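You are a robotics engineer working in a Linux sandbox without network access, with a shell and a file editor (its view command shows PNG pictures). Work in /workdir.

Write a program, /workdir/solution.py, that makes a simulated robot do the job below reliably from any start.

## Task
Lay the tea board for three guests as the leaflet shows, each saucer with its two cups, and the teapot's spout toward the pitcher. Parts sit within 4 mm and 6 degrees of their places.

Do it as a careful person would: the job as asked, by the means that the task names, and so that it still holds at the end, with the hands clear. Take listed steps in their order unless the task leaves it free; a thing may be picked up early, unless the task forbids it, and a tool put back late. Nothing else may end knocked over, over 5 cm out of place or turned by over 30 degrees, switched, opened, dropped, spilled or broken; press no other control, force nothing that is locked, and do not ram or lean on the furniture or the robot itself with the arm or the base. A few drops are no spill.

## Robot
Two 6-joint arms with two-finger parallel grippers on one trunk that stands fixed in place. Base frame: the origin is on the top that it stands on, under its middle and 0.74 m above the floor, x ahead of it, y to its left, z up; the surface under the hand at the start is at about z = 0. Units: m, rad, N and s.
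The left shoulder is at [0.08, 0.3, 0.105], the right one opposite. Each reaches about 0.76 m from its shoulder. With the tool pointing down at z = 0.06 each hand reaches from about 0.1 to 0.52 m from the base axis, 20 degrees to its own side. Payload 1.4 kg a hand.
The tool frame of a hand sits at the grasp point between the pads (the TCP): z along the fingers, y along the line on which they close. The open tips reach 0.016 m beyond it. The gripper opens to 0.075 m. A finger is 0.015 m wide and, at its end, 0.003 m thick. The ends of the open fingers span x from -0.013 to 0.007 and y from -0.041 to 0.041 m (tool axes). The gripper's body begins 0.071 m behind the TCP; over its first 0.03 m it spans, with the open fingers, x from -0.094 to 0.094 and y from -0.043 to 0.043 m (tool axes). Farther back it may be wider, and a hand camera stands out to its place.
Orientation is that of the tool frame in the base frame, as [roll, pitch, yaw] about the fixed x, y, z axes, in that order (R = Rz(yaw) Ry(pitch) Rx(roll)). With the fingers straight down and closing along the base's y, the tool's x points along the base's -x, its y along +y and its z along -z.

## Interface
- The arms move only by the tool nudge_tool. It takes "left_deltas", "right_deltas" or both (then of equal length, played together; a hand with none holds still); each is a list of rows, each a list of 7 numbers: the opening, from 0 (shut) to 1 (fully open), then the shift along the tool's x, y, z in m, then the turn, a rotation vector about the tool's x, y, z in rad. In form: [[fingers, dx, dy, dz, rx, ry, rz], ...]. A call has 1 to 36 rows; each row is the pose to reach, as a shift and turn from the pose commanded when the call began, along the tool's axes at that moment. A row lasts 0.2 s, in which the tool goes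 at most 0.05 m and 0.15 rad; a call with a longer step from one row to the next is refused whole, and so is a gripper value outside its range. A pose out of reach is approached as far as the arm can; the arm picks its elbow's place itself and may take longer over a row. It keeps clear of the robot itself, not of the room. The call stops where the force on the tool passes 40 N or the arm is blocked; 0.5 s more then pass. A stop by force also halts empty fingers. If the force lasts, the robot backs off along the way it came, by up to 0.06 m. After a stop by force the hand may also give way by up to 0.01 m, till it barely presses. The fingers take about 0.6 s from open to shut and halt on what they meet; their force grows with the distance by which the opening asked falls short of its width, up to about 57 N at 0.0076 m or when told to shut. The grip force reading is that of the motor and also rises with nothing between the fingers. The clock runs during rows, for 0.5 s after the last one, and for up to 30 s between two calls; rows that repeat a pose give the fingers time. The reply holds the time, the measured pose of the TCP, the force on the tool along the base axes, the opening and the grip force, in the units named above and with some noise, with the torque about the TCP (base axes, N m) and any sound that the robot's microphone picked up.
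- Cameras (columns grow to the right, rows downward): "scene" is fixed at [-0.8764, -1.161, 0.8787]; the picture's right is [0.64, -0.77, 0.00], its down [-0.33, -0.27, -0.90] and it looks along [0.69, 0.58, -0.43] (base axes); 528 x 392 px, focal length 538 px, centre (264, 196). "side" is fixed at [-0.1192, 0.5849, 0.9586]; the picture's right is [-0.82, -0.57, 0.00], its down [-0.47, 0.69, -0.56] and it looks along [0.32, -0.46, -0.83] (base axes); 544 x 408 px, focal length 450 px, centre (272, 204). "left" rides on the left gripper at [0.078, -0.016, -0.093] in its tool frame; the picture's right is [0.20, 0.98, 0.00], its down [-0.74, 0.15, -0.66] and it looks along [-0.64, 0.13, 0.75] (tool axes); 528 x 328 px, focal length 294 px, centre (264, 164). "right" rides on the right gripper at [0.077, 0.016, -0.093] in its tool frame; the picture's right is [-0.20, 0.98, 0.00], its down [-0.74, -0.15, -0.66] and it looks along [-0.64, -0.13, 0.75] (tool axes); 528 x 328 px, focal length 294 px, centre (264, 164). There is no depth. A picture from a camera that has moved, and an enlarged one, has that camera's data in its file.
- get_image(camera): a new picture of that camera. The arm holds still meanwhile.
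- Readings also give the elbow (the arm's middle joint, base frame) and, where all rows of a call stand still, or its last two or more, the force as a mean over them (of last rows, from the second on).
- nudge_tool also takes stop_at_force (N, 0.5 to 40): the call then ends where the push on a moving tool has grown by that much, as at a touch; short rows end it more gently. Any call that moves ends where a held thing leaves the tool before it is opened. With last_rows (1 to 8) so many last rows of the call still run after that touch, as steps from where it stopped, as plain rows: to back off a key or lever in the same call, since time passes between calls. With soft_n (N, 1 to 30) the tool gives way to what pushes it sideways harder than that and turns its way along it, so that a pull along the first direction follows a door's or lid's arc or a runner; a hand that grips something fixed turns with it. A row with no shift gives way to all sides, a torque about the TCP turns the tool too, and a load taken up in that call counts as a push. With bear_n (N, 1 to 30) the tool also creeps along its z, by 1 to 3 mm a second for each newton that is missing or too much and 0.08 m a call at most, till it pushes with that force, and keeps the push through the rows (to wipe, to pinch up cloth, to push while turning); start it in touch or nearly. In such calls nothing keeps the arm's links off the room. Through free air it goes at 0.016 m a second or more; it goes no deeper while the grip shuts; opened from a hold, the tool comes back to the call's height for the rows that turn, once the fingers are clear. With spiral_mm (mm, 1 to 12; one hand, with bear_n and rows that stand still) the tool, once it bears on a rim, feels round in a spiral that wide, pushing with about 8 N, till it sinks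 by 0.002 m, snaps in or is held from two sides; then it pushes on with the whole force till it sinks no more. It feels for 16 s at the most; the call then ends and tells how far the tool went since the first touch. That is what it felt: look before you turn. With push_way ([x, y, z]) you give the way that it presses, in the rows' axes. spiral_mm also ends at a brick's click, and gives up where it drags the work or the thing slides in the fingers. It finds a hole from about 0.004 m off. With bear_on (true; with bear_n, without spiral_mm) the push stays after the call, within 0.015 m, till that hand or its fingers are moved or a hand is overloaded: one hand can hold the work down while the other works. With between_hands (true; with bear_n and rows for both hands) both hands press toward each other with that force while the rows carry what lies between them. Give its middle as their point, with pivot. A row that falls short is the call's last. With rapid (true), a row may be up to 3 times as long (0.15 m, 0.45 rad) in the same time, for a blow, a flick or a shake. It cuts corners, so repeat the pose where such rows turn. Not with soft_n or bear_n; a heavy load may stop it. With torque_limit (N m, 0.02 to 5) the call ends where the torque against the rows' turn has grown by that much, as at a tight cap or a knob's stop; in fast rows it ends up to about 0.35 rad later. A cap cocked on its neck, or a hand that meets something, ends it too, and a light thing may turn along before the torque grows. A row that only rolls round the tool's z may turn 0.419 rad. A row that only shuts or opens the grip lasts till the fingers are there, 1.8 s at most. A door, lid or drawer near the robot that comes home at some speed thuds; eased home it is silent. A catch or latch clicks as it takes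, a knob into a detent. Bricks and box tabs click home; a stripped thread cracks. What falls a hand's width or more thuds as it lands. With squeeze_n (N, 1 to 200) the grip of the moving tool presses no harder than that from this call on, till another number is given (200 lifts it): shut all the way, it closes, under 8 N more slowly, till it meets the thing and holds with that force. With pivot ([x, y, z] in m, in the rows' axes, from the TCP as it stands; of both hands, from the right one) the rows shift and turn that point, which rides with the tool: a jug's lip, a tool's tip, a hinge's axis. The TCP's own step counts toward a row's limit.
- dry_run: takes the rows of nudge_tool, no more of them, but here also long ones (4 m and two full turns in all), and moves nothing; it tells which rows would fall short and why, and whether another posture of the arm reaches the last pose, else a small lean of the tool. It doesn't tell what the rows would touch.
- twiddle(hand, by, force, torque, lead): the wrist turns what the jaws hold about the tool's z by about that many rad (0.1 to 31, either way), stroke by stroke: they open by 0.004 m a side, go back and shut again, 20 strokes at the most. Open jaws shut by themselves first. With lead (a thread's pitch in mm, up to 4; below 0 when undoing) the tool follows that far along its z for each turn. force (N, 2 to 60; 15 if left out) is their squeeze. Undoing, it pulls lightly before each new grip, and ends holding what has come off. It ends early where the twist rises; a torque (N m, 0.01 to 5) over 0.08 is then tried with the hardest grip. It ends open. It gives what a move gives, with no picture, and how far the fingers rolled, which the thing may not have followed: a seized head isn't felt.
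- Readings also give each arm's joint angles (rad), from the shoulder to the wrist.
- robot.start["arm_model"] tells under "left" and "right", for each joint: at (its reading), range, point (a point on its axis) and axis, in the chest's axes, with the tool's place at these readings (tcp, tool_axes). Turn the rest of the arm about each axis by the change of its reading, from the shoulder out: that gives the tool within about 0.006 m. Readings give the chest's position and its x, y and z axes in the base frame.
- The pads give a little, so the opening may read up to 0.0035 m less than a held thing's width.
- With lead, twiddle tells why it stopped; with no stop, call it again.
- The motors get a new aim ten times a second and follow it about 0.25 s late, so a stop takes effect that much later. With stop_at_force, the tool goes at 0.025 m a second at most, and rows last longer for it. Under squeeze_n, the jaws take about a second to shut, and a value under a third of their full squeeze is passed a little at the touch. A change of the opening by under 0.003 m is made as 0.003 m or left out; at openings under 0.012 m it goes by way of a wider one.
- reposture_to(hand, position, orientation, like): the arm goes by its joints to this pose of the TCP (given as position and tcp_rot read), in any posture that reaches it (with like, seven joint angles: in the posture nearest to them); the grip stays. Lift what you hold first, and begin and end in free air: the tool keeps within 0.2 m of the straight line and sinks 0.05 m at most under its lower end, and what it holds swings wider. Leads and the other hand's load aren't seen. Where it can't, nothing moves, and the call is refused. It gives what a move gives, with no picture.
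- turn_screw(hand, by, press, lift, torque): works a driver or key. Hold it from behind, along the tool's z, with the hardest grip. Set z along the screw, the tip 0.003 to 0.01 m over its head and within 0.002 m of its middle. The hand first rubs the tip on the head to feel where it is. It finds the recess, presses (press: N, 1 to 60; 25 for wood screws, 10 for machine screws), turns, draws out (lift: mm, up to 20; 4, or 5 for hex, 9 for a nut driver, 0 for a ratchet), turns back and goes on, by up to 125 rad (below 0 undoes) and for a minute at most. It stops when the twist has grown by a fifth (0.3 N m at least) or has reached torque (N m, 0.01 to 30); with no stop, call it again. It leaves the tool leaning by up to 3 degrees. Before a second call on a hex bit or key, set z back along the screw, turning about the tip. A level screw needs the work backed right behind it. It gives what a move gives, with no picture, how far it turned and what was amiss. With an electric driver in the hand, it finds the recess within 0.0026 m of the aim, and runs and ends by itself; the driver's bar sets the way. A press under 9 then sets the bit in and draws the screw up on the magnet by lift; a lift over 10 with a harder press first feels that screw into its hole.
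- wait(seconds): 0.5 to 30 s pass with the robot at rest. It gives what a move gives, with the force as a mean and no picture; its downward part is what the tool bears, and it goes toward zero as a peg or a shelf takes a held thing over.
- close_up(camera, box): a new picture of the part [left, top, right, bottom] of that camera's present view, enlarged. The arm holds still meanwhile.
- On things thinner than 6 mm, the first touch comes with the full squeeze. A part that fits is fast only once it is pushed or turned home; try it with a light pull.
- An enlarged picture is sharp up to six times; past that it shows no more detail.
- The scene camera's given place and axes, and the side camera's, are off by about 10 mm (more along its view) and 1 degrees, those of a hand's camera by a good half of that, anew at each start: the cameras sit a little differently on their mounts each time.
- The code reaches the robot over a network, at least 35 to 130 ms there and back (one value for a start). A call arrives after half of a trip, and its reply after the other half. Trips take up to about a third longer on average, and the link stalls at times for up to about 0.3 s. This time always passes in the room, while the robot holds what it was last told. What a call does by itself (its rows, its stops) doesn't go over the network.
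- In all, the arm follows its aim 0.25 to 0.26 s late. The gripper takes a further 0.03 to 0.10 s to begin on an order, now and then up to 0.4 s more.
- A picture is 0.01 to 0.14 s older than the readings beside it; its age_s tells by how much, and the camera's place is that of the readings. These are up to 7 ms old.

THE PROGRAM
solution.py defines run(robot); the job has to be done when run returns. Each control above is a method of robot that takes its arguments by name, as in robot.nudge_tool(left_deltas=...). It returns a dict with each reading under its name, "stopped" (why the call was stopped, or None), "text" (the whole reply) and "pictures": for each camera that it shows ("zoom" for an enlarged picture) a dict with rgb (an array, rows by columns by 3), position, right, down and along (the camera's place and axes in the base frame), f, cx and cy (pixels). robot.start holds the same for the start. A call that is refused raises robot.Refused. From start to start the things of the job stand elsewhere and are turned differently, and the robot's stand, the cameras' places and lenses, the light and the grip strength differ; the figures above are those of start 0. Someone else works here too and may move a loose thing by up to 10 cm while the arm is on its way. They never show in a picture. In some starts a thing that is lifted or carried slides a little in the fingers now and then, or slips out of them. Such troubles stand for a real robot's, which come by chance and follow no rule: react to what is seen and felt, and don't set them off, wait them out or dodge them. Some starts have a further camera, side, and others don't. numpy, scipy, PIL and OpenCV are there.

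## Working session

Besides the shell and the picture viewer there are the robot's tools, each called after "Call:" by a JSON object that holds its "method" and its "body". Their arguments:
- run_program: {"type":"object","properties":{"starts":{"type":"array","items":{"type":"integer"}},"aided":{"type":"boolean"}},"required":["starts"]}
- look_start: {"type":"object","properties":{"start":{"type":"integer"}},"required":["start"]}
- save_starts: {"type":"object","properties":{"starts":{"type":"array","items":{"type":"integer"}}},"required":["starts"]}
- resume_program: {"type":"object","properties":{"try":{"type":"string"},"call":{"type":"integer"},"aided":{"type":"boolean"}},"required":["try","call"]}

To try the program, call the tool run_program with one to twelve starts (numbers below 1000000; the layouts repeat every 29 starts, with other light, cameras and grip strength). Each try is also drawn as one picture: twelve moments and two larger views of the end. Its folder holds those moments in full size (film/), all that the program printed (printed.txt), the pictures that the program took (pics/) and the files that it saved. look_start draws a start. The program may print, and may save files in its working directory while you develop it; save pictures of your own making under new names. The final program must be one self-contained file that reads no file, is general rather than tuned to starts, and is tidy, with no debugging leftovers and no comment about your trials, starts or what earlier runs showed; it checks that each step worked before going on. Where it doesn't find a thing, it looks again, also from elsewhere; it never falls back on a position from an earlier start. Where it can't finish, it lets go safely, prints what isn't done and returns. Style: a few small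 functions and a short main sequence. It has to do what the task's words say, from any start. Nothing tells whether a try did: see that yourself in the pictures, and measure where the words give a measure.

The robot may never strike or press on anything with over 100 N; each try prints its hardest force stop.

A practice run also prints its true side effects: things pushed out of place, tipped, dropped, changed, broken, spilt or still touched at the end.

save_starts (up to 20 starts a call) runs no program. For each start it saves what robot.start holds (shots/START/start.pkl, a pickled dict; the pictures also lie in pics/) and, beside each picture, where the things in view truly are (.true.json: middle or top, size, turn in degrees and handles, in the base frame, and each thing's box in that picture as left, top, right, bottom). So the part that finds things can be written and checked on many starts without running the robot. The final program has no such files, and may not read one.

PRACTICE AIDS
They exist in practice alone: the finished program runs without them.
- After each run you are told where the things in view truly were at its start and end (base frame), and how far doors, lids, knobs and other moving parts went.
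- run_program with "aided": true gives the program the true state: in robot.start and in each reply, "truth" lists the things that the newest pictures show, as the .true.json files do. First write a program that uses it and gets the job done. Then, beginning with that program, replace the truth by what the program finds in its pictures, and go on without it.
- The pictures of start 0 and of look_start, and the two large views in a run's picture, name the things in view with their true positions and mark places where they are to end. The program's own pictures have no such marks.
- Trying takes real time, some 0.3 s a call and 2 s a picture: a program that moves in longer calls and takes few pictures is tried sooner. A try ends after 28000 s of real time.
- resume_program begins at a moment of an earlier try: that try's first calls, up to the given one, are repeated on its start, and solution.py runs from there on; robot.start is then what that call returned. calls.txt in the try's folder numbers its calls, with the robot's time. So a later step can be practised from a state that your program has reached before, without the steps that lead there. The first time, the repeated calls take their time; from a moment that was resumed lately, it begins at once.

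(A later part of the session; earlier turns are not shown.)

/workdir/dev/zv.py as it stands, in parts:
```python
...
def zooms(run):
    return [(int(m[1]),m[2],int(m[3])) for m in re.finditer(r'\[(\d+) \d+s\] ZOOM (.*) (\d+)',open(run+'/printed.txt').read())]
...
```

```bash
cd /workdir/dev; cat src/p7_arm.py src/p8_plan.py src/p9_job.py; cat hooks.py mk.py replay.py zv.py ov.py
```

```text
# ---------------------------------------------------------------- the arms

ROW = np.array([0.04, 0.13])
SQUEEZE = 20


def length(step):
    """A step's length in rows at full speed."""
    return np.max(np.linalg.norm(step.reshape(2, 3), axis=1) / ROW)


def eased(rows):
    """The shares of a way that is gone in about so many rows, with half steps at both ends."""
    count = int(np.ceil(rows))
    return np.r_[(np.arange(count) + 0.5) / count, 1] if rows > 0.15 else np.ones(1)


class Arm:
    """One arm: what is known of its errors, and how it moves."""

    def __init__(self, robot, filter, side):
        self.robot, self.side, self.sign = robot, side, 1 if side == "left" else -1
        self.base = shift(0.06, 0.3 * self.sign)
        self.foot = Frame(filter, self.base, spread(7 * MM, 0.5 * DEG))
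        self.chain = Chain(filter, self.foot)
        self.hand = Frame(filter, np.eye(4), spread(0.4 * MM, 0.12 * DEG), self.chain)
        self.read(robot.start)
        picture = robot.start["pictures"][side]
        axes = Rotation.from_matrix(np.transpose([picture["right"], picture["down"], picture["along"]]))
        mount = inv(self.reading) @ frame(picture["position"], axes.as_matrix())
        self.camera = Frame(filter, mount, spread(4 * MM, 0.5 * DEG), self.hand)
        self.fingers = {side: Frame(filter, np.eye(4), spread(0.3 * MM, 0.003), self.hand) for side in FINGERS}
        self.opening, self.load, self.table_hue = 0.0, None, None

    def read(self, reply):
        axes = Rotation.from_euler("xyz", reply[self.side + "_tcp_rot"]).as_matrix()
        self.reading = frame(reply[self.side + "_position"], axes)
        self.q = inverse(inv(self.base) @ self.reading)
        self.gap = reply[self.side + "_finger_gap"]
        self.assume(self.q)

    def assume(self, q):
        """Moves the model to a posture. The hand's unexplained error fades with the distance."""
        if q is not self.chain.q:
            keep, hand = 0.9 * np.exp(-np.linalg.norm(q - self.chain.q) / 0.6), self.hand
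            hand.filter.replace(hand.span, keep * np.eye(len(hand.filter.cov))[hand.span])
            hand.filter.cov[hand.span, hand.span] += (1 - keep ** 2) * np.diag(hand.sigma ** 2)
            hand.local = pose_of(keep * step_of(hand.local))
            self.chain.set(q)

    @property
    def pose(self):
        self.assume(self.q)
        return self.hand.pose

    def joints(self, hands):
        """The readings at which the hand truly has these poses."""
        q = inverse(inv(self.foot.pose) @ hands @ inv(self.hand.local))
        return q - self.chain.slack(q - self.chain.slack(q))

    def links(self, q):
        """Where the links and the hand truly are at these readings."""
        return self.foot.pose @ forward(q + self.chain.slack(q))

    def body(self, gap):
        """Points all over the hand, in its frame."""
        fingers = [cloud + [0, side * gap / 2, 0] for side, cloud in FINGER_BODIES.items()]
        return np.vstack([*fingers, HAND_BODY, moved(self.camera.local, CAMERA_BODY)])

    def cloud(self, q, body):
        """Points all over the forearm and the hand's body in the room, at these readings."""
        links = self.links(q)
        return np.concatenate([moved(links[..., 2, :, :], FOREARM_BODY), moved(links[..., 6, :, :], body)], -2)

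    def look(self):
        return View(self, self.robot.get_image(camera=self.side)["pictures"][self.side])

    def play(self, steps, **options):
        """Plays steps from where the hand is."""
        rows = [[self.opening, *step] for step in steps]
        reply = self.robot.nudge_tool(**{self.side + "_deltas": rows}, **options)
        self.read(reply)
        note("play", self, steps, options, reply)
        if self.load and self.gap < (self.load.kind.width - 8) * MM:
            raise Failed("it slipped out of the fingers")
        return reply["stopped"]

    def follow(self, *postures):
        """Goes from posture to posture by the joints."""
        poses = []
        for start, end in zip((self.q, *postures), postures):
            way = self.base @ forward(np.linspace(start, end, 400))[:, 6]
            rows = np.cumsum([length(step_of(step)) for step in inv(way[:-1]) @ way[1:]])
            poses += list(way[1:][np.searchsorted(rows, rows[-1] * eased(rows[-1]))])
        for k in range(0, len(poses), 20):
            steps = [step_of(inv(self.reading) @ pose) for pose in poses[k:k + 20]]
            if self.play([steps[0] / 2, *steps]):
                raise Failed("the arm was stopped on its way")

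    def glide(self, hand, pace=0.5, **options):
        """Goes straight to a pose. True if nothing stopped it."""
        step = step_of(inv(self.pose) @ hand)
        return not self.play(eased(length(step) / pace)[:, None] * step, **options)

    def creep(self, hand, point, tolerance):
        """Corrects the pose until a point of the hand is within the tolerance of where it should be."""
        for _ in range(5):
            miss = step_of(inv(hand @ point) @ self.pose @ point)
            if np.linalg.norm(miss / spread(tolerance, 12 * tolerance)) < 1:
                break
            self.glide(hand)

    def grip(self, gap):
        self.opening = min(gap / FULL_GAP, 1.0)
        self.play(np.zeros((2, 6)), squeeze_n=SQUEEZE)


# ---------------------------------------------------------------- planning

class Relief:
    """The obstacles' heights over the table, widened by each of several margins."""
    CELL, CORNER, SIZE = 2.5 * MM, np.array([-0.4, -1.1]), np.array([560, 880])
    MARGINS = np.array([1, 2, 3, 4, 6, 8])

    def __init__(self, solids):
        layers = []
        for cloud in (moved(pose, cloud) for shape, pose in solids for cloud in shape.clouds):
            cells = np.round((cloud[:, :2] - self.CORNER) / self.CELL * 16).astype(np.int32)
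            levels = np.linspace(cloud[:, 2].min(), cloud[:, 2].max(), int(np.ptp(cloud[:, 2]) / (3 * MM)) + 2)
            layers += [(top, cv2.convexHull(cells[cloud[:, 2] >= level])) for level, top in zip(levels, levels[1:])]
        self.heights = np.zeros(self.SIZE[::-1], np.float32)
        for top, outline in sorted(layers, key=lambda layer: layer[0]):
            cv2.fillConvexPoly(self.heights, outline, top, shift=4)
        discs = (np.hypot(*np.mgrid[-r:r + 1, -r:r + 1]) <= r + 0.3 for r in self.MARGINS)
        self.widened = np.dstack([cv2.dilate(self.heights, disc.astype(np.uint8)) for disc in discs])

    def cells(self, points):
        cells = np.clip(((points[..., :2] - self.CORNER) / self.CELL + 0.5).astype(int), 0, self.SIZE - 1)
        return cells[..., 1], cells[..., 0]

    def room(self, clouds, below):
        """How far each cloud of points is to the side of whatever comes within `below` of its height."""
        clear = (clouds[..., 2:] - below > self.widened[self.cells(clouds)]).all(-2)
        return (clear * self.MARGINS).max(-1) * self.CELL


def is_clear(arm, postures, body, relief, margin):
    """Whether a way by the joints keeps a margin from everything, and stays high; less so near its ends."""
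    q = np.vstack([np.linspace(a, b, int(np.abs(b - a).max() / 0.04) + 2) for a, b in zip(postures, postures[1:])])
    cloud, hands = arm.cloud(q, body), arm.links(q)[:, 6, :3, 3]
    away = np.stack([hands - hands[0], hands - hands[-1]])
    margins = np.minimum(0.3 * np.linalg.norm(away, axis=-1).min(0), margin)
    floor = np.minimum(2 * np.linalg.norm(away[..., :2], axis=-1).min(0), 0.065 + margin)
    return ((relief.room(cloud, margins[:, None, None]) >= margins - 2 * MM) & (cloud[..., 2].min(1) > floor)).all()


def plan_route(world, arm, goal):
    """Postures that lead the arm and its load over everything to the goal posture."""
    other = (IDLE_ARM, shift(0.06, -0.3 * arm.sign))
    relief, body = Relief(world.solids(but=arm.load) + [other]), arm.body(max(arm.gap, arm.opening * FULL_GAP))
    if arm.load:
        body = np.vstack([body, moved(arm.load.local, arm.load.shape.skin)])
    ends = arm.links(np.array([arm.q, goal]))[:, 6]
    inward = arm.base[:2, 3] - ends[:, :2, 3]
    inward -= unit(inward) * np.minimum(np.linalg.norm(inward, axis=1, keepdims=True), 0.3)
    routes = [[goal]]
    for height in np.arange(0.1, 0.33, 0.04):
        up = np.maximum(height - ends[:, 2, 3], 0)
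        over, near = (np.clip(arm.joints(shift(*(k * inward).T, up) @ ends), LIMITS[0] + 0.03, LIMITS[1] - 0.03)
                      for k in (0, 1))
        routes += [[over[0], over[1], goal], [over[0], near[0], near[1], over[1], goal]]
    for margin in (0.02, 0.01):
        for route in routes:
            if is_clear(arm, [arm.q, *route], body, relief, margin):
                note("route", arm, route, margin)
                return route
    raise Failed("there is no clear way")


def lookouts(world, arms, point, distance=0.3):
    """Postures that have a point in the middle of a camera's picture, from different sides: (arm, posture)."""
    relief, options = Relief(world.solids()), []
    turns, tilts = np.arange(0, 360, 20)[:, None] * DEG, np.arange(-20, 51, 10) * DEG
    for arm in arms:
        aims = shift(*point) @ spin(Z_AXIS, turns) @ spin(Y_AXIS, np.pi - tilts)
        postures = arm.joints(aims @ shift(*-(arm.camera.local @ shift(z=distance))[:3, 3]))
        for i, j in np.argwhere(leeway(postures) > 0.05):
            if relief.room(arm.cloud(postures[i, j], arm.body(FULL_GAP)), 0.03) > 0.019:
                options.append((tilts[j] + 0.02 / leeway(postures[i, j]), turns[i, 0], arm, postures[i, j]))
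    chosen = []
    for _, turn, arm, posture in sorted(options, key=lambda option: option[0]):
        if all(np.cos(turn - other) < 0.7 for other, *_ in chosen):
            chosen.append((turn, arm, posture))
    return [option[1:] for option in chosen]


def standoff(hand, share=1.0):
    """Where the open hand waits and looks before it comes to a pose, and where it goes from there."""
    return shift(z=0.02 * share) @ hand @ shift(z=-0.04 * share)


def effort(arm, hands, kind, lift, relief, most=2000):
    """How awkward each of the hand's poses is, with its ways in and out; infinite where it can't be had."""
    ways = np.stack([hands, standoff(hands, 0.4), standoff(hands), shift(z=lift) @ hands]).reshape(4, -1, 4, 4)
    near = np.flatnonzero(leeway(arm.joints(ways[0])) > 0.005)
    postures = arm.joints(ways[:, near])
    slack = leeway(postures).min(0)
    strain = 0.02 / np.maximum(slack, 1e-9) + 0.4 * np.arccos(-ways[0, near, 2, 2].clip(-1, 1)) ** 2
    cost, body = np.full(ways.shape[1], np.inf), arm.body(kind.open_gap)
    for k in np.argsort(strain)[:min(most, np.sum(slack > 0.005))]:
        room = relief.room(arm.cloud(postures[:3, k], body), 1.2 * MM).min()
        cost[near[k]] = strain[k] + 2.5 * MM / room if room else np.inf
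    return cost.reshape(hands.shape[:-2])


@dataclass
class Move:
    """An arm takes a thing at `pick` and sets it down, held at `grip`, on its seat or else at `spot`."""
    cost: float
    arm: Arm
    pick: np.ndarray
    grip: np.ndarray
    spot: np.ndarray = None


def best_move(arm, picks, first, grips, last, spot=None):
    """The easiest move, from the efforts of the grips at both of its ends."""
    costs = first.min(0) + last.min(0)
    k = costs.argmin()
    return Move(costs[k], arm, picks[first[:, k].argmin(), k], grips[last[:, k].argmin(), k], spot)


def free_spots(thing, relief):
    """Poses, in random order, in which the thing can be set down on bare table."""
    x, y, yaw = np.random.default_rng(0).uniform([0.12, -0.5, 0], [0.52, 0.5, 2 * np.pi], (3000, 3)).T
    spots = flat(x, y, 0, yaw) @ thing.kind.rest
    outline = thinned(thing.shape.skin, 15 * MM)
    return [spot for spot in spots if relief.room(moved(spot, outline) * [1, 1, 0], -0.1 * MM) > 0.014]


def plan_move(world, arms, thing):
    """The move that takes the thing to its seat or, failing that, to a spot from where one does."""
    kind, others = thing.kind, world.solids(but=thing)
    relief, around = Relief(others), Relief(others + [(thing.shape, thing.pose)])
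    grips, _ = kind.grips()
    picks, drawbacks = kind.grips((0, -0.5, 0.5, -1, 1) if kind.lean else (0,))
    here = {arm: effort(arm, thing.pose @ picks, kind, thing.way_up, around) + drawbacks for arm in arms}
    there = {arm: effort(arm, shift(z=kind.drop * MM) @ thing.target @ grips, kind,
                         (kind.depth - kind.drop + 12) * MM, relief) for arm in arms}
    best = min((best_move(arm, picks, here[arm], grips, there[arm]) for arm in arms), key=lambda move: move.cost)

    def leg(spot, ends):
        """The easiest move between a spot and the place where the grips have the efforts `ends`."""
        moves = []
        for arm in arms:
            some = np.argsort(ends[arm].min(0))[:min(12, np.isfinite(ends[arm].min(0)).sum())]
            costs = effort(arm, spot @ grips[:, some], kind, 0.02, relief, most=6)
            if np.isfinite(costs).any():
                moves.append(best_move(arm, picks[:, some], ends[arm][:, some], grips[:, some], costs, spot))
        return min(moves, key=lambda move: move.cost, default=None)

    least = sum(min(costs.min() for costs in ends.values()) for ends in (here, there)) + 1.6
    for spot in free_spots(thing, relief)[:400] if best.cost > least else []:
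        second = leg(spot, there)
        first = second and second.cost + 1 < best.cost and leg(spot, here)
        if first and first.cost + second.cost + 0.6 < best.cost:
            best, first.cost = first, first.cost + second.cost + 0.6
        if best.cost < least + 0.3:
            break
    note("plan", thing, here, there, best)
    if best.cost == np.inf:
        raise Failed("no hand can take it to its place")
    return best


# ---------------------------------------------------------------- the job

SCAN = ([[(turn + 22) * DEG, 0, 0, 1.4, -0.7, -1.57] for turn in (85, 46, 7, -32, -70)]
        + [[(turn - 22) * DEG, 0, 0, 1.4, 0.7, 1.57] for turn in (-45, -9, 27, 63, 99)])
PARK = SCAN[-1]


def mirrored(arm, posture):
    return np.array(posture) * [arm.sign, 1, 1, 1, arm.sign, arm.sign]


class Job:
    def __init__(self, robot):
        self.robot, self.world = robot, World()
        self.arms = [Arm(robot, self.world.filter, side) for side in ("left", "right")]
        self.board, *self.parts = self.world.things.values()
        self.busy = None

    def survey(self):
        """Sweeps both cameras over the table and finds the board, the leaflet and the parts."""
        world, views = self.world, []
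        for arm in self.arms:
            world.check_fingers(View(arm, self.robot.start["pictures"][arm.side]))
            for posture in SCAN:
                arm.follow(mirrored(arm, posture))
                views.append(arm.look())
            arm.table_hue = table_hue(views[-len(SCAN):])
        world.find([self.board], views)
        if not self.board.known:
            raise Failed("the board is not to be seen")
        world.find_leaflet(views)
        for least in (0.55, 0.25):
            world.find([part for part in self.parts if not part.known], views, least)

    def travel(self, arm, posture):
        """Takes an arm to a posture, with the other one out of its way."""
        if self.busy not in (None, arm):
            self.park()
        self.busy = arm
        arm.follow(*plan_route(self.world, arm, posture))

    def park(self):
        if self.busy:
            self.travel(self.busy, mirrored(self.busy, PARK))
        self.busy = None

    def look(self, arm, but=None):
        """Takes a picture and refines what is near: (view, whether each thing was seen)."""
        view, eye = arm.look(), arm.pose[:3, 3]
        ranges = {thing: np.linalg.norm(thing.pose[:3, 3] - eye) - thing.shape.radius for thing in self.world.known(but)}
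        near = [thing for thing in sorted(ranges, key=ranges.get) if ranges[thing] < 0.2][:7]
        return view, {thing: self.world.track(view, thing) for thing in near}

    def search(self, thing):
        """Looks for a thing round where it last was, then all over the table."""
        views = []
        if thing.seen_at is not None:
            for arm, posture in lookouts(self.world, self.arms, thing.seen_at * [1, 1, 0])[:3]:
                self.travel(arm, posture)
                views.append(self.look(arm)[0])
                self.world.find([thing], views, 0.45)
                if thing.known:
                    return
        for arm in self.arms:
            for posture in SCAN:
                self.travel(arm, mirrored(arm, posture))
                views.append(arm.look())
        self.world.find([thing], views)
        if not thing.known:
            raise Failed("it is not to be seen")

    def take(self, thing, move):
        """Picks a thing up, after a close look at it."""
        arm, kind = move.arm, thing.kind
        arm.opening = kind.open_gap / FULL_GAP
        self.travel(arm, arm.joints(standoff(thing.pose @ move.pick)))
        if not self.world.recognise(self.look(arm, but=thing)[0], thing):
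            raise Failed("it is not where it was")
        if effort(arm, thing.pose @ move.pick, kind, thing.way_up, Relief(self.world.solids())) == np.inf:
            raise Failed("it has to be taken in another way")
        if length(step_of(inv(arm.pose) @ standoff(thing.pose @ move.pick))) > 0.5:
            raise Failed("it has moved")
        arm.glide(standoff(thing.pose @ move.pick, 0.4))
        if self.look(arm)[1].get(thing) is False or not arm.glide(thing.pose @ move.pick, stop_at_force=15):
            arm.glide(standoff(thing.pose @ move.pick))
            raise Failed("the fingers can't get at it")
        arm.creep(thing.pose @ move.pick, PINCH, 2 * MM)
        lift = thing.way_up
        note("grasp", arm, thing, move)
        arm.grip(0)
        if abs(arm.gap - (kind.width - 1) * MM) > 5 * MM:
            arm.grip(kind.open_gap)
            arm.glide(standoff(arm.pose))
            raise Failed("the fingers missed it")
        arm.load, thing.placed = thing, False
        thing.hold(arm.hand, move.grip)
        arm.glide(shift(z=lift) @ arm.pose)

    def put(self, arm, thing, spot=None):
        """Sets the held thing down on its seat, or else at a spot on the table."""
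        kind = thing.kind
        rim, drop = (kind.depth * MM, kind.drop * MM) if spot is None else (0, 0)

        def hand(height):
            return shift(z=height) @ (thing.target if spot is None else spot) @ inv(thing.local)

        self.travel(arm, arm.joints(hand(rim + 0.015)))
        for height in (0.007, 0.003):
            thing.loosen(SLIDING * height / 0.007)
            self.look(arm)
            arm.glide(hand(rim + height))
        self.look(arm)
        arm.creep(hand(rim + 0.003), thing.local, 0.9 * MM)
        note("lower", arm, thing, hand(0))
        for height in sorted({max(rim - 0.005, drop), drop}, reverse=True):
            arm.glide(hand(height - 1 * MM), 0.2)
            note("lowered", arm, thing, hand(0))
            if (arm.pose - hand(height))[2, 3] > 2 * MM:
                down = -arm.pose[2, :3]
                arm.play(np.zeros((1, 6)), bear_n=3, spiral_mm=3, push_way=list(down))
                note("felt", arm, thing, hand(0))
        self.look(arm)
        note("release", arm, thing, hand(0))
        self.let_go(arm, thing.support if spot is None else None, drop)

    def let_go(self, arm, support, drop):
        """Opens the fingers, draws the hand back and looks at what it has set down."""
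        thing, arm.load = arm.load, None
        arm.assume(arm.q)
        thing.rehang(support)
        thing.local = thing.local @ shift(z=-drop)
        thing.loosen(SETTLING)
        arm.grip(thing.kind.open_gap)
        arm.glide(standoff(arm.pose))
        seen = self.look(arm)[1].get(thing)
        thing.placed = bool(seen and support and thing.is_seated)
        note("placed", arm, thing, seen)

    def lay(self, thing):
        """Brings a thing to its seat, trying again where a step fails."""
        for _ in range(8):
            try:
                if not thing.known:
                    self.search(thing)
                move = plan_move(self.world, self.arms, thing)
                self.take(thing, move)
                self.put(move.arm, thing, move.spot)
                if thing.placed:
                    return
            except Failed as trouble:
                note("trouble", thing, trouble)
                self.recover()
        raise Failed(f"the {thing.name} is not in its place")

    def recover(self):
        arm = self.busy
        if arm and arm.load:
            thing, arm.load = arm.load, None
            thing.lose()
            arm.grip(thing.kind.open_gap)
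            arm.glide(standoff(arm.pose))


def run(robot):
    job = Job(robot)
    try:
        job.survey()
        for part in job.parts:
            job.lay(part)
    except Failed as trouble:
        print("Not done:", trouble)
    job.park()


# ---------------------------------------------------------------- development hooks
import pickle, time, traceback
np.set_printoptions(precision=1, suppress=True, linewidth=200)
cv2.setNumThreads(1)
DEV = dict(calls=0, t=0.0, log=None, tracks=[])


def say(*a):
    if DEV["log"] is None: DEV["log"] = open("log.txt", "w")
    if DEV["tracks"]: print("      see", *DEV["tracks"], file=DEV["log"]); DEV["tracks"].clear()
    if a != ("",): print(f"[{DEV['calls']} {DEV['t']:.0f}s]", *a, flush=True, file=DEV["log"])


def mmdeg(T): return step_of(T) / spread(MM, DEG)
def short(n): return "".join(w[0] for w in n.split()) if " " in n else n
def tilt_of(G): return round(np.arctan2(-G[2, 0], -G[2, 2]) / DEG)


def note(tag, *a):
    if tag == "track":
        v, t, f = a; ok = not (f.hits < 0.5 or f.fill < 0.12 or f.surprise > 40)
        DEV["tracks"].append(f"{'' if ok else '!'}{short(t.name)}:{f.count}/{f.hits:.2f}/{f.fill:.1f}/{f.surprise:.0f}")
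    elif tag == "play":
        arm, steps, options, r = a
        if r["stopped"] or "spiral_mm" in options or "reach" in r["text"]: say("STOP", r["stopped"], "|", [l for l in r["text"].split("\n") if not l.startswith(("left_", "right_", "time", "chest"))])
    elif tag == "plan":
        t, here, there, m = a
        say("PLAN", t.name, f"{m.cost:.1f}", m.arm.side, "tilt", tilt_of(t.pose @ m.pick), tilt_of((t.target if m.spot is None else m.spot) @ m.grip), "at", t.pose[:3, 3] * 1e3, "" if m.spot is None else ("spot", m.spot[:2, 3] * 1e3))
    elif tag == "route":
        if a[2] < 0.02: say("route tight", len(a[1]))
    elif tag == "grasp":
        arm, t, m = a; say("grasp", mmdeg(inv(t.pose @ m.pick) @ arm.pose))
    elif tag in ("lower", "lowered", "felt", "release"):
        arm, t, h = a; say(tag, mmdeg(inv(h @ t.local) @ arm.pose @ t.local), "F", np.array(DEV["last"][arm.side + "_ft_force"]), f"gap {arm.gap * 1e3:.1f}")
    elif tag == "placed":
        arm, t, seen = a; say("PLACED" if t.placed else "PUT", t.name, seen, mmdeg(inv(t.target) @ t.pose))
    elif tag == "trouble": say("TROUBLE", a[0].name, a[1])
    elif tag == "find" and DEV["calls"] > 70: say("find", a[1].name, f"{a[2]:.2f}", a[3], a[4], a[5][:3, 3] * 1e3)


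class Recorder:
    def __init__(self, robot):
        self.robot, self.start, self.Refused = robot, robot.start, robot.Refused
        self.file = open("rec.pkl", "wb"); self.dump("start", {}, robot.start)
    def dump(self, name, kw, r):
        light = dict(r, pictures={c: {k: v for k, v in p.items() if k != "rgb"} for c, p in r.get("pictures", {}).items()})
        pickle.dump((name, kw, light), self.file); self.file.flush()
    def __getattr__(self, name):
        def call(**kw):
            if DEV["tracks"]: say("")
            r = getattr(self.robot, name)(**kw); DEV["calls"] += 1; DEV["t"] = r.get("time", DEV["t"])
            if name != "get_image": DEV["last"] = r
            self.dump(name, kw, r); return r
        return call


def dump_look(job, arm, seen={}):
    if "looks" not in DEV: DEV["looks"] = open("looks.pkl", "wb")
    pickle.dump(dict(call=DEV["calls"], side=arm.side, q=arm.q, gap=arm.gap, mount=arm.camera.local, camera=arm.camera.pose, hue=arm.table_hue, load=arm.load and arm.load.name, poses={t.name: t.pose for t in job.world.known()}, seen={t.name: v for t, v in seen.items()}), DEV["looks"]); DEV["looks"].flush()


plain_look = Job.look
def dumped_look(job, arm, *a, **k):
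    out = plain_look(job, arm, *a, **k); dump_look(job, arm, out[1]); return out
Job.look = dumped_look
plain_run = run
def run(robot):
    t0 = time.time()
    try: plain_run(Recorder(robot))
    except Exception: say(traceback.format_exc()); print("CRASH", traceback.format_exc()[-200:])
    say("END real", round(time.time() - t0), "cpu", round(time.process_time()))
import glob,sys
def source(*extra): return ''.join(open(f).read() for f in sorted(glob.glob('/workdir/dev/src/p*.py'))+['/workdir/dev/'+e for e in extra]).rstrip()+'\n'
if __name__=='__main__':
    open('/workdir/dev/core.py','w').write(source())
    if len(sys.argv)>1: open('/workdir/solution.py','w').write(source(*[a for a in sys.argv[1:] if a!='final']))
"""Replays a run with its own solution.py (or with core.py + hooks if 'new'), dumping the looks."""
import sys,os,pickle,importlib.util,numpy as np
from PIL import Image
class Done(BaseException): pass
def records(run):
    f=open(f'{run}/rec.pkl','rb'); out=[]
    while True:
        try: out.append(pickle.load(f))
        except EOFError: return out
import functools,glob
@functools.cache
def files(run):
    F=sorted((f for f in glob.glob(f'{run}/pics/*.png') if '/000_' not in f),key=lambda f:int(os.path.basename(f).split('_')[0]))
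    return dict(zip([k for k,r in enumerate(records(run)) if r[0] in('get_image','close_up')],F))
def with_pics(run,k,r):
    for c,p in r.get('pictures',{}).items(): p['rgb']=np.array(Image.open(files(run)[k] if k else f'{run}/pics/000_{c}.png'))[...,:3]
    return r
class Stub:
    Refused=Done
    def __init__(s,run,last=None): s.run,s.R,s.k=run,records(run)[:last],0; s.start=with_pics(run,0,s.R[0][2])
    def __getattr__(s,name):
        def call(**kw):
            s.k+=1
            if s.k>=len(s.R) or s.R[s.k][0]!=name: print('replay ends at',s.k,name); raise Done
            r=s.R[s.k][2]; return with_pics(s.run,s.k,dict(r,pictures={c:dict(p) for c,p in r.get('pictures',{}).items()}))
        return call
def module(path):
    spec=importlib.util.spec_from_file_location('sol',path); m=importlib.util.module_from_spec(spec); sys.modules['sol']=m; spec.loader.exec_module(m); return m
if __name__=='__main__':
    run=os.path.abspath(sys.argv[1]); m=module(run+'/solution.py'); stub=Stub(run); f=open(run+'/looks.pkl','wb'); look=m.Job.look
    def dumped(job,arm,*a,**k):
        out=look(job,arm,*a,**k); pickle.dump(dict(call=stub.k,side=arm.side,q=arm.q,gap=arm.gap,mount=arm.camera.local,camera=arm.camera.pose,hue=arm.table_hue,load=arm.load and arm.load.name,poses={t.name:t.pose for t in job.world.known()},seen={t.name:v for t,v in out[1].items()}),f); return out
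    m.Job.look=dumped; m.note=lambda *a:None
    try: m.plain_run(stub)
    except Done: pass
from ov import *
import re
def zooms(run):
    return [(int(m[1]),m[2],int(m[3])) for m in re.finditer(r'\[(\d+) \d+s\] ZOOM (.*) (\d+)',open(run+'/printed.txt').read())]
if __name__=='__main__':
    ims=[]
    for run in ('/workdir/runs/019_start1','/workdir/runs/019_start13'):
        L=looks(run); R=records(run)
        for c,n,e in zooms(run):
            if n in [a.replace('_',' ') for a in sys.argv[2:]]:
                im=draw(*scene(run,L[c],R),None,528,marks=sys.argv[1]=='1'); im=np.ascontiguousarray(im[::-1,::-1]); cv2.putText(im,f'{run[-2:]} {c}',(5,20),0,.5,(255,0,255),1); ims.append(im)
    Image.fromarray(mont(ims,3)).save('a.png')
"""ov.py run call[:thing]... : overlays from looks.pkl, enlarged round a thing"""
import sys,pickle,types; from core import *; from mont import mont,Image; from replay import records,files
def looks(run):
    f=open(f'{run}/looks.pkl','rb'); out={}
    while True:
        try: l=pickle.load(f); out[l['call']]=l
        except EOFError: return out
def scene(run,l,R):
    W=World(); p=dict(next(iter(R[l['call']][2]['pictures'].values())),rgb=np.array(Image.open(files(run)[l['call']]))[...,:3])
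    arm=types.SimpleNamespace(q=l['q'],gap=l['gap'],table_hue=l['hue'],camera=types.SimpleNamespace(pose=l['camera'],local=l['mount']))
    for n,T in l['poses'].items(): W.things[n].local,W.things[n].known=T,True
    return W,View(arm,p)
def draw(W,v,focus=None,size=640,marks=True):
    back=inv(v.arm.camera.pose); c,s=np.zeros(2),size/528; h=int(size*328/528)
    if focus:
        t=W.things[focus]; u=v.pixels(moved(back@t.pose,t.shape.skin)); w=np.ptp(u,axis=0).max()*1.25+20; s=size/w; c=(u.min(0)+u.max(0))/2-w/2; h=size
    g=(v.rgb/max(np.percentile(v.rgb,99),60)).clip(0,1)**0.6*255
    im=cv2.warpAffine(g.astype('u1'),np.array([[s,0,-c[0]*s],[0,s,-c[1]*s]]),(size,h),flags=cv2.INTER_CUBIC)
    for t in W.known() if marks else []:
        T=back@t.pose
        if not v.contains(moved(T,t.shape.skin)).any(): continue
        for u in (v.pixels(moved(T,v.edges(t.shape,T,W.screens(v,t))[0]))-c)*s: cv2.circle(im,(int(u[0]*16),int(u[1]*16)),14,(255,255,0) if t.name==focus else (0,255,255),-1,cv2.LINE_AA,4)
    return im
if __name__=='__main__':
    run='/workdir/runs/'+sys.argv[1]; L=looks(run); R=records(run); ims=[]
    for a in sys.argv[2:]:
        c,_,f=a.partition(':'); raw=c.endswith('r'); c=min(L,key=lambda k:abs(k-int(c.rstrip('r')))); im=draw(*scene(run,L[c],R),f.replace('_',' ') or None,marks=not raw); cv2.putText(im,str(c),(5,20),0,.7,(255,0,255),2); ims.append(im)
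    Image.fromarray(mont(ims,2 if len(ims)<5 else 3)).save('a.png')
```

```bash
cd /workdir/dev; export OMP_NUM_THREADS=1 OPENBLAS_NUM_THREADS=1; python mk.py; cat probe_zoom.py; python - <<'E'
from zv import *
for run in ('/workdir/runs/019_start1','/workdir/runs/019_start13'): print(zooms(run))
E
cat bundle.py | head -90; ls /workdir/runs/019_start1 /workdir/runs/018_start1
```

```text
def vantage(job, point, distance, elevation, azimuth=None, avoid=()):
    relief, options = Relief(job.world.solids()), []
    turns, tilts = np.arange(0, 360, 15)[:, None] * DEG, np.arange(-35, 66, 4) * DEG
    for arm in job.arms:
        aim = (arm.camera.local @ shift(0, -0.25 * distance, distance))[:3, 3]
        hands = shift(*point) @ spin(Z_AXIS, turns) @ spin(Y_AXIS, np.pi - tilts) @ shift(*-aim)
        q = arm.joints(hands)
        for i, j in np.argwhere(leeway(q) > 0.05):
            eye = (hands[i, j] @ arm.camera.local)[:3, 3]; d = unit(eye - point); az = np.arctan2(d[1], d[0])
            cost = abs(np.arcsin(d[2]) - elevation) * 3 + (arm is not job.busy) * 0.2 + sum(np.cos(az - a) > 0.8 for a in avoid) * 0.6
            if azimuth is not None: cost += 1 - np.cos(az - azimuth)
            options.append((cost, az, arm, q[i, j], eye))
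    for cost, az, arm, q, eye in sorted(options, key=lambda o: o[0]):
        if relief.room(arm.cloud(q, arm.body(FULL_GAP)), 0.012) > 0.012 and relief.room(np.linspace(eye, point, 20)[:14], 0.004) > 0.009: return arm, q, az
    return None, None, None


def zoom(job, arm, points, pad=8):
    view = job.look(arm)[0]; u = view.pixels(moved(inv(arm.camera.pose), points)); lo, hi = u.min(0) - pad, u.max(0) + pad
    w = max(hi[0] - lo[0], (hi[1] - lo[1]) * 528 / 328); half = np.minimum(np.array([w, w * 328 / 528]) / 2, [263, 163]); c = np.clip((lo + hi) / 2, half, view.size - half)
    job.robot.close_up(camera=arm.side, box=[int(v) for v in (*(c - half), *(c + half))]); dump_look(job, arm)


def plain_run(robot):
    job = Job(robot); job.survey(); T = job.world.things
    for arm in job.arms: arm.opening = 1.0
    def visit(name, points, d, el, az=None, avoid=()):
        arm, q, az = vantage(job, (points.min(0) + points.max(0)) / 2, d, el * DEG, az, avoid)
        if arm is None: say("no view", name, el); return 9
        try: job.travel(arm, q); zoom(job, arm, points); say("ZOOM", name, el)
        except Failed as e: say("failed", name, e)
        return az
    names = [n for n in T if n != "board" and not n.startswith(("white", "blue")) or n == "blue saucer"]
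    for n in sorted(names, key=lambda n: T[n].pose[1, 3]):
        if not T[n].known: continue
        seen = []
        for el in (15, 45, 75): seen.append(visit(n, moved(T[n].pose, T[n].shape.skin), 0.19, el, avoid=seen))
    for x, y, r in ((41, 25, 65), (41, 140, 36), (41, -118, 28), (-61, 0, 50), (-61, 113, 50), (-61, -113, 50)):
        seen = []
        for el in (45, 80): seen.append(visit("board", moved(T["board"].pose, crust((x - min(r, 36), y - r, 15), (x + min(r, 36), y + r, 25))), 0.2, el, avoid=seen))
    L = job.world.fixtures[-1][1]
    for y, h in ((-170, 45), (-170, 120), (-90, 45)):
        visit("leaflet", moved(L, np.array([[k * 0.41, y + s, k] for k in (h - 32, h + 32) for s in (-35, 35)]) * MM), 0.24, 28, heading(L) + np.pi)
[(47, 'infuser', 15), (50, 'infuser', 45), (53, 'infuser', 75), (57, 'lid', 15), (61, 'lid', 45), (64, 'lid', 75), (67, 'block', 15), (71, 'block', 45), (74, 'block', 75), (77, 'pitcher', 15), (81, 'pitcher', 45), (85, 'pitcher', 75), (89, 'strainer', 15), (92, 'strainer', 45), (95, 'strainer', 75), (99, 'pan', 15), (103, 'pan', 45), (106, 'pan', 75), (110, 'teapot', 15), (113, 'teapot', 45), (117, 'teapot', 75), (121, 'grate', 15), (124, 'grate', 45), (127, 'grate', 75), (131, 'brush', 15), (134, 'brush', 45), (137, 'brush', 75), (140, 'scoop', 15), (143, 'scoop', 45), (146, 'scoop', 75), (150, 'green saucer', 15), (153, 'green saucer', 45), (156, 'green saucer', 75), (159, 'green tasting cup', 15), (162, 'green tasting cup', 45), (166, 'green tasting cup', 75), (170, 'blue saucer', 15), (175, 'blue saucer', 45), (179, 'blue saucer', 75), (182, 'green aroma cup', 15), (185, 'green aroma cup', 45), (189, 'green aroma cup', 75), (193, 'board', 45), (197, 'board', 80), (200, 'board', 45), (204, 'board', 80), (209, 'board', 45), (212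, 'board', 80), (216, 'board', 45), (219, 'board', 80), (223, 'board', 45), (226, 'board', 80), (229, 'board', 45), (232, 'board', 80), (236, 'leaflet', 28), (239, 'leaflet', 28), (242, 'leaflet', 28)]
[(48, 'lid', 15), (53, 'lid', 45), (56, 'lid', 75), (59, 'block', 15), (62, 'block', 45), (65, 'block', 75), (68, 'strainer', 15), (71, 'strainer', 45), (74, 'strainer', 75), (80, 'infuser', 15), (83, 'infuser', 45), (87, 'infuser', 75), (91, 'grate', 15), (94, 'grate', 45), (97, 'grate', 75), (100, 'teapot', 15), (106, 'teapot', 45), (109, 'teapot', 75), (112, 'pan', 15), (115, 'pan', 45), (119, 'pan', 75), (125, 'pitcher', 15), (128, 'pitcher', 45), (134, 'pitcher', 75), (137, 'brush', 15), (143, 'brush', 45), (146, 'brush', 75), (150, 'scoop', 15), (154, 'scoop', 45), (157, 'scoop', 75), (163, 'green tasting cup', 15), (168, 'green tasting cup', 75), (171, 'blue saucer', 15), (175, 'blue saucer', 45), (178, 'blue saucer', 75), (182, 'green saucer', 15), (185, 'green saucer', 45), (189, 'green saucer', 75), (192, 'green aroma cup', 15), (195, 'green aroma cup', 45), (198, 'green aroma cup', 75), (201, 'board', 45), (204, 'board', 80), (207, 'board', 45), (210, 'board', 80), (214, 'board', 45), (217, 'board', 80), (220, 'board', 45), (223, 'board', 80), (226, 'board', 45), (229, 'board', 80), (232, 'board', 45), (235, 'board', 80), (238, 'leaflet', 28), (241, 'leaflet', 28), (244, 'leaflet', 28)]
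import sys,time; sys.path.insert(0,'/workdir/dev')
from fit import *; import pickle,os; from mont import *
class Bundle:
    def __init__(s):
        s.par={n:dict(DEF[n][1]) for n in DEF}; s.views=[]; s.scenes={}
    def shapes(s): s.SH={n:build(n,s.par[n]) for n in DEF}
    def items(s,v): return [(s.SH[o['kind']],o['T']) for o in s.scenes[v.scene]]
    def step(s,sig,free=True,psig=1.0):
        s.shapes(); idx={}; n=0
        def slot(key,k):
            nonlocal n
            if key not in idx: idx[key]=np.arange(n,n+k); n+=k
            return idx[key]
        dV={};tree={}
        for nm in DEF:
            V0=verts(s.SH[nm]); tree[nm]=cKDTree(V0); slot(nm,len(s.par[nm]))
            dV[nm]=np.stack([(verts(build(nm,{**s.par[nm],k:x+0.02},s.SH[nm]))-V0)/0.02 for k,x in s.par[nm].items()],-1)
        for sc,O in s.scenes.items():
            for i in range(len(O)): slot((sc,i),3)
        for v in s.views: slot(v.cam,6)
        H=np.zeros((n,n)); g=np.zeros(n); stat={}
        for v in s.views:
            it=s.items(v); pts=collect(v,it,occf(v),4); v.q=[0,0]
            for i,((S_,T),(X,Tn)) in enumerate(zip(it,pts)):
                if len(X)<8: continue
                o=s.scenes[v.scene][i]; M=inv(v.T)@T; Xc=moved(M,X); u,nn,G=across(v,Xc,Tn@M[:3,:3].T)
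                sg=sig*(v.f/294.5)**0.6
                off,w=match(v,u,nn,int(3*sg)+1,sg); w=w/(1+(off/(sg*.6))**2)*0.3; Go=G@M[:3,:3]
                J=np.c_[camjac(v,Xc,G),Go[:,:2],np.cross(X,Go)[:,2],np.einsum('ni,nik->nk',Go,dV[o['kind']][tree[o['kind']].query(X)[1]])]
                k=np.r_[idx[v.cam],idx[(v.scene,i)],idx[o['kind']]]
                H[np.ix_(k,k)]+=J.T@(J*w[:,None]); g[k]+=J.T@(w*off)
                good=(np.abs(off)<0.8*(v.f/294.5)**0.6)&(w>0.01); stat.setdefault(o['kind'],[]).append(good); v.q[0]+=good.sum(); v.q[1]+=len(good)
        for nm in DEF:
            for k,(p,x) in zip(idx[nm],s.par[nm].items()):
                w=1/(psig*(0.15 if p in('lw','pw') else 1))**2 if free and (nm,p) not in FIX else 1e6; H[k,k]+=w+4; g[k]+=w*((DEF[nm][1][p]-x) if free else 0)
        for sc,O in s.scenes.items():
            for i,o in enumerate(O):
                k=idx[(sc,i)]; D=inv(o['T'])@o['T0']; w=1/np.array(o['sig'])**2
                H[k,k]+=w; g[k]+=w*np.r_[D[:2,3],np.arctan2(D[1,0],D[0,0])]
        L=camprior(0.03,0.006); Li=np.linalg.inv(L@L.T); done=set()
        for v in s.views:
            if v.cam in done: continue
            done.add(v.cam); k=idx[v.cam]; D=inv(v.T)@v.T0; H[np.ix_(k,k)]+=Li; g[k]+=Li@np.r_[D[:3,3],Rotation.from_matrix(D[:3,:3]).as_rotvec()]
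        d=np.linalg.solve(H,g); C=np.linalg.inv(H)
        for nm in DEF:
            for k,p in zip(idx[nm],s.par[nm]): s.par[nm][p]+=d[k]
        for sc,O in s.scenes.items():
            for i,o in enumerate(O): e=d[idx[(sc,i)]]; o['T']=o['T']@flat(e[0],e[1],0,e[2])
        for v in s.views: v.T=v.T@twist(d[idx[v.cam]]); v.cov=C[np.ix_(idx[v.cam],idx[v.cam])]
        print(sig,{k:round(np.concatenate(x).mean(),2).item() for k,x in stat.items()})
    def show(s):
        for nm in DEF: print(nm,','.join(f'{k}={x:.1f}' for k,x in s.par[nm].items()))
FIX={('teapot','h'),('brush','L'),('scoop','L'),('pan','hx'),('pan','hy'),('grate','hx'),('grate','hy'),('block','hx'),('block','hy'),('saucer','hx'),('saucer','hy')}
def scene(truth,B):
    O=[]
    for t in truth:
        k=kind(t['name']); T=truepose(t); sg=[0.0005,0.0005,0.008]
        if k=='pitcher': sg=[0.004,0.004,0.3]
        if k=='teapot': sg=[0.003,0.001,0.02]
        O.append(dict(kind=k,name=t['name'],T=T,T0=T,sig=sg))
    return O+[dict(kind='board',name='board',T=B,T0=B,sig=[0.02,0.02,0.1])]
def save(b):
    for v in b.views:
        v.__dict__.pop('ori',None)
    pickle.dump((b.par,b.scenes,[(v.run,v.k,v.T,v.cov,v.q) for v in b.views]),open('/workdir/dev/bundle.pkl','wb'))
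def restore():
    b=Bundle(); par,b.scenes,VT=pickle.load(open('/workdir/dev/bundle.pkl','rb'))
    for n in DEF: b.par[n].update({k:x for k,x in par.get(n,{}).items() if k in b.par[n]})
    for run in dict.fromkeys(x[0] for x in VT):
        V,truth=loadrun(f'/workdir/runs/{run}/log.pkl'); D={x[1]:x for x in VT if x[0]==run}
        for i,v in enumerate(V):
            if v.k not in D: continue
            v.run=run; v.scene=run[3:]; v.T,v.cov,v.q=D[v.k][2:]; v.cam=V[i-1].cam if v.zoom else (run,v.k); b.views.append(v)
    b.shapes(); return b
if __name__=='__main__':
    res=pickle.load(open('/workdir/dev/init.pkl','rb')); b=Bundle(); b.shapes()
    for run in('009_start0','009_start13','008_start0'):
        V,truth=loadrun(f'/workdir/runs/{run}/log.pkl'); b.scenes.setdefault(run[3:],scene(truth,res[run[3:]]))
        for i,v in enumerate(V):
            v.run=run; v.scene=run[3:]; v.T=res[run][i-1 if v.zoom else i]; v.cam=V[i-1].cam if v.zoom else (run,v.k); b.views.append(v)
    for sc,O in b.scenes.items():
        o=[o for o in O if o['kind']=='pitcher'][0]; best=[]
        for a in range(8):
            T=o['T0']@flat(0,0,0,a*np.pi/4)@flat(-0.002,0); q=0
            for v in b.views:
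                if v.scene!=sc: continue
                k,X,Tn=edges(v,b.SH['pitcher'],T,occf(v))
                if len(k)>10:
                    M=inv(v.T)@T; u,n,G=across(v,moved(M,X),Tn@M[:3,:3].T); off,w=match(v,u,n,4,2); q+=np.sum(w*np.exp(-off**2/4)-0.3)
            best.append((q,a,T))
/workdir/runs/018_start1:
calls.txt
film
film.png
looks.pkl
pics
printed.txt
rec.pkl
solution.py

/workdir/runs/019_start1:
calls.txt
film
film.png
looks.pkl
pics
printed.txt
rec.pkl
solution.py
```

View /workdir/start0/pics/000_scene.png

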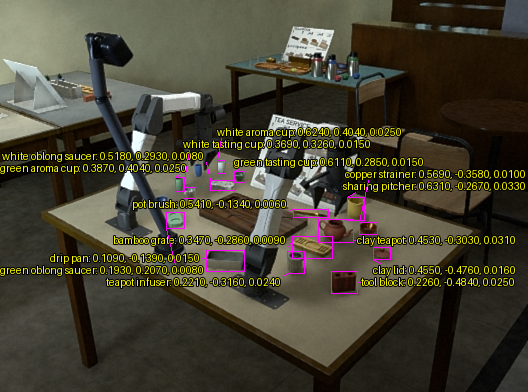

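```bash
cd /workdir/dev; export OMP_NUM_THREADS=1 OPENBLAS_NUM_THREADS=1; python zv.py 0 board; cp a.png b.png; python zv.py 0 green_saucer blue_saucer
```

```text
(no output)
```

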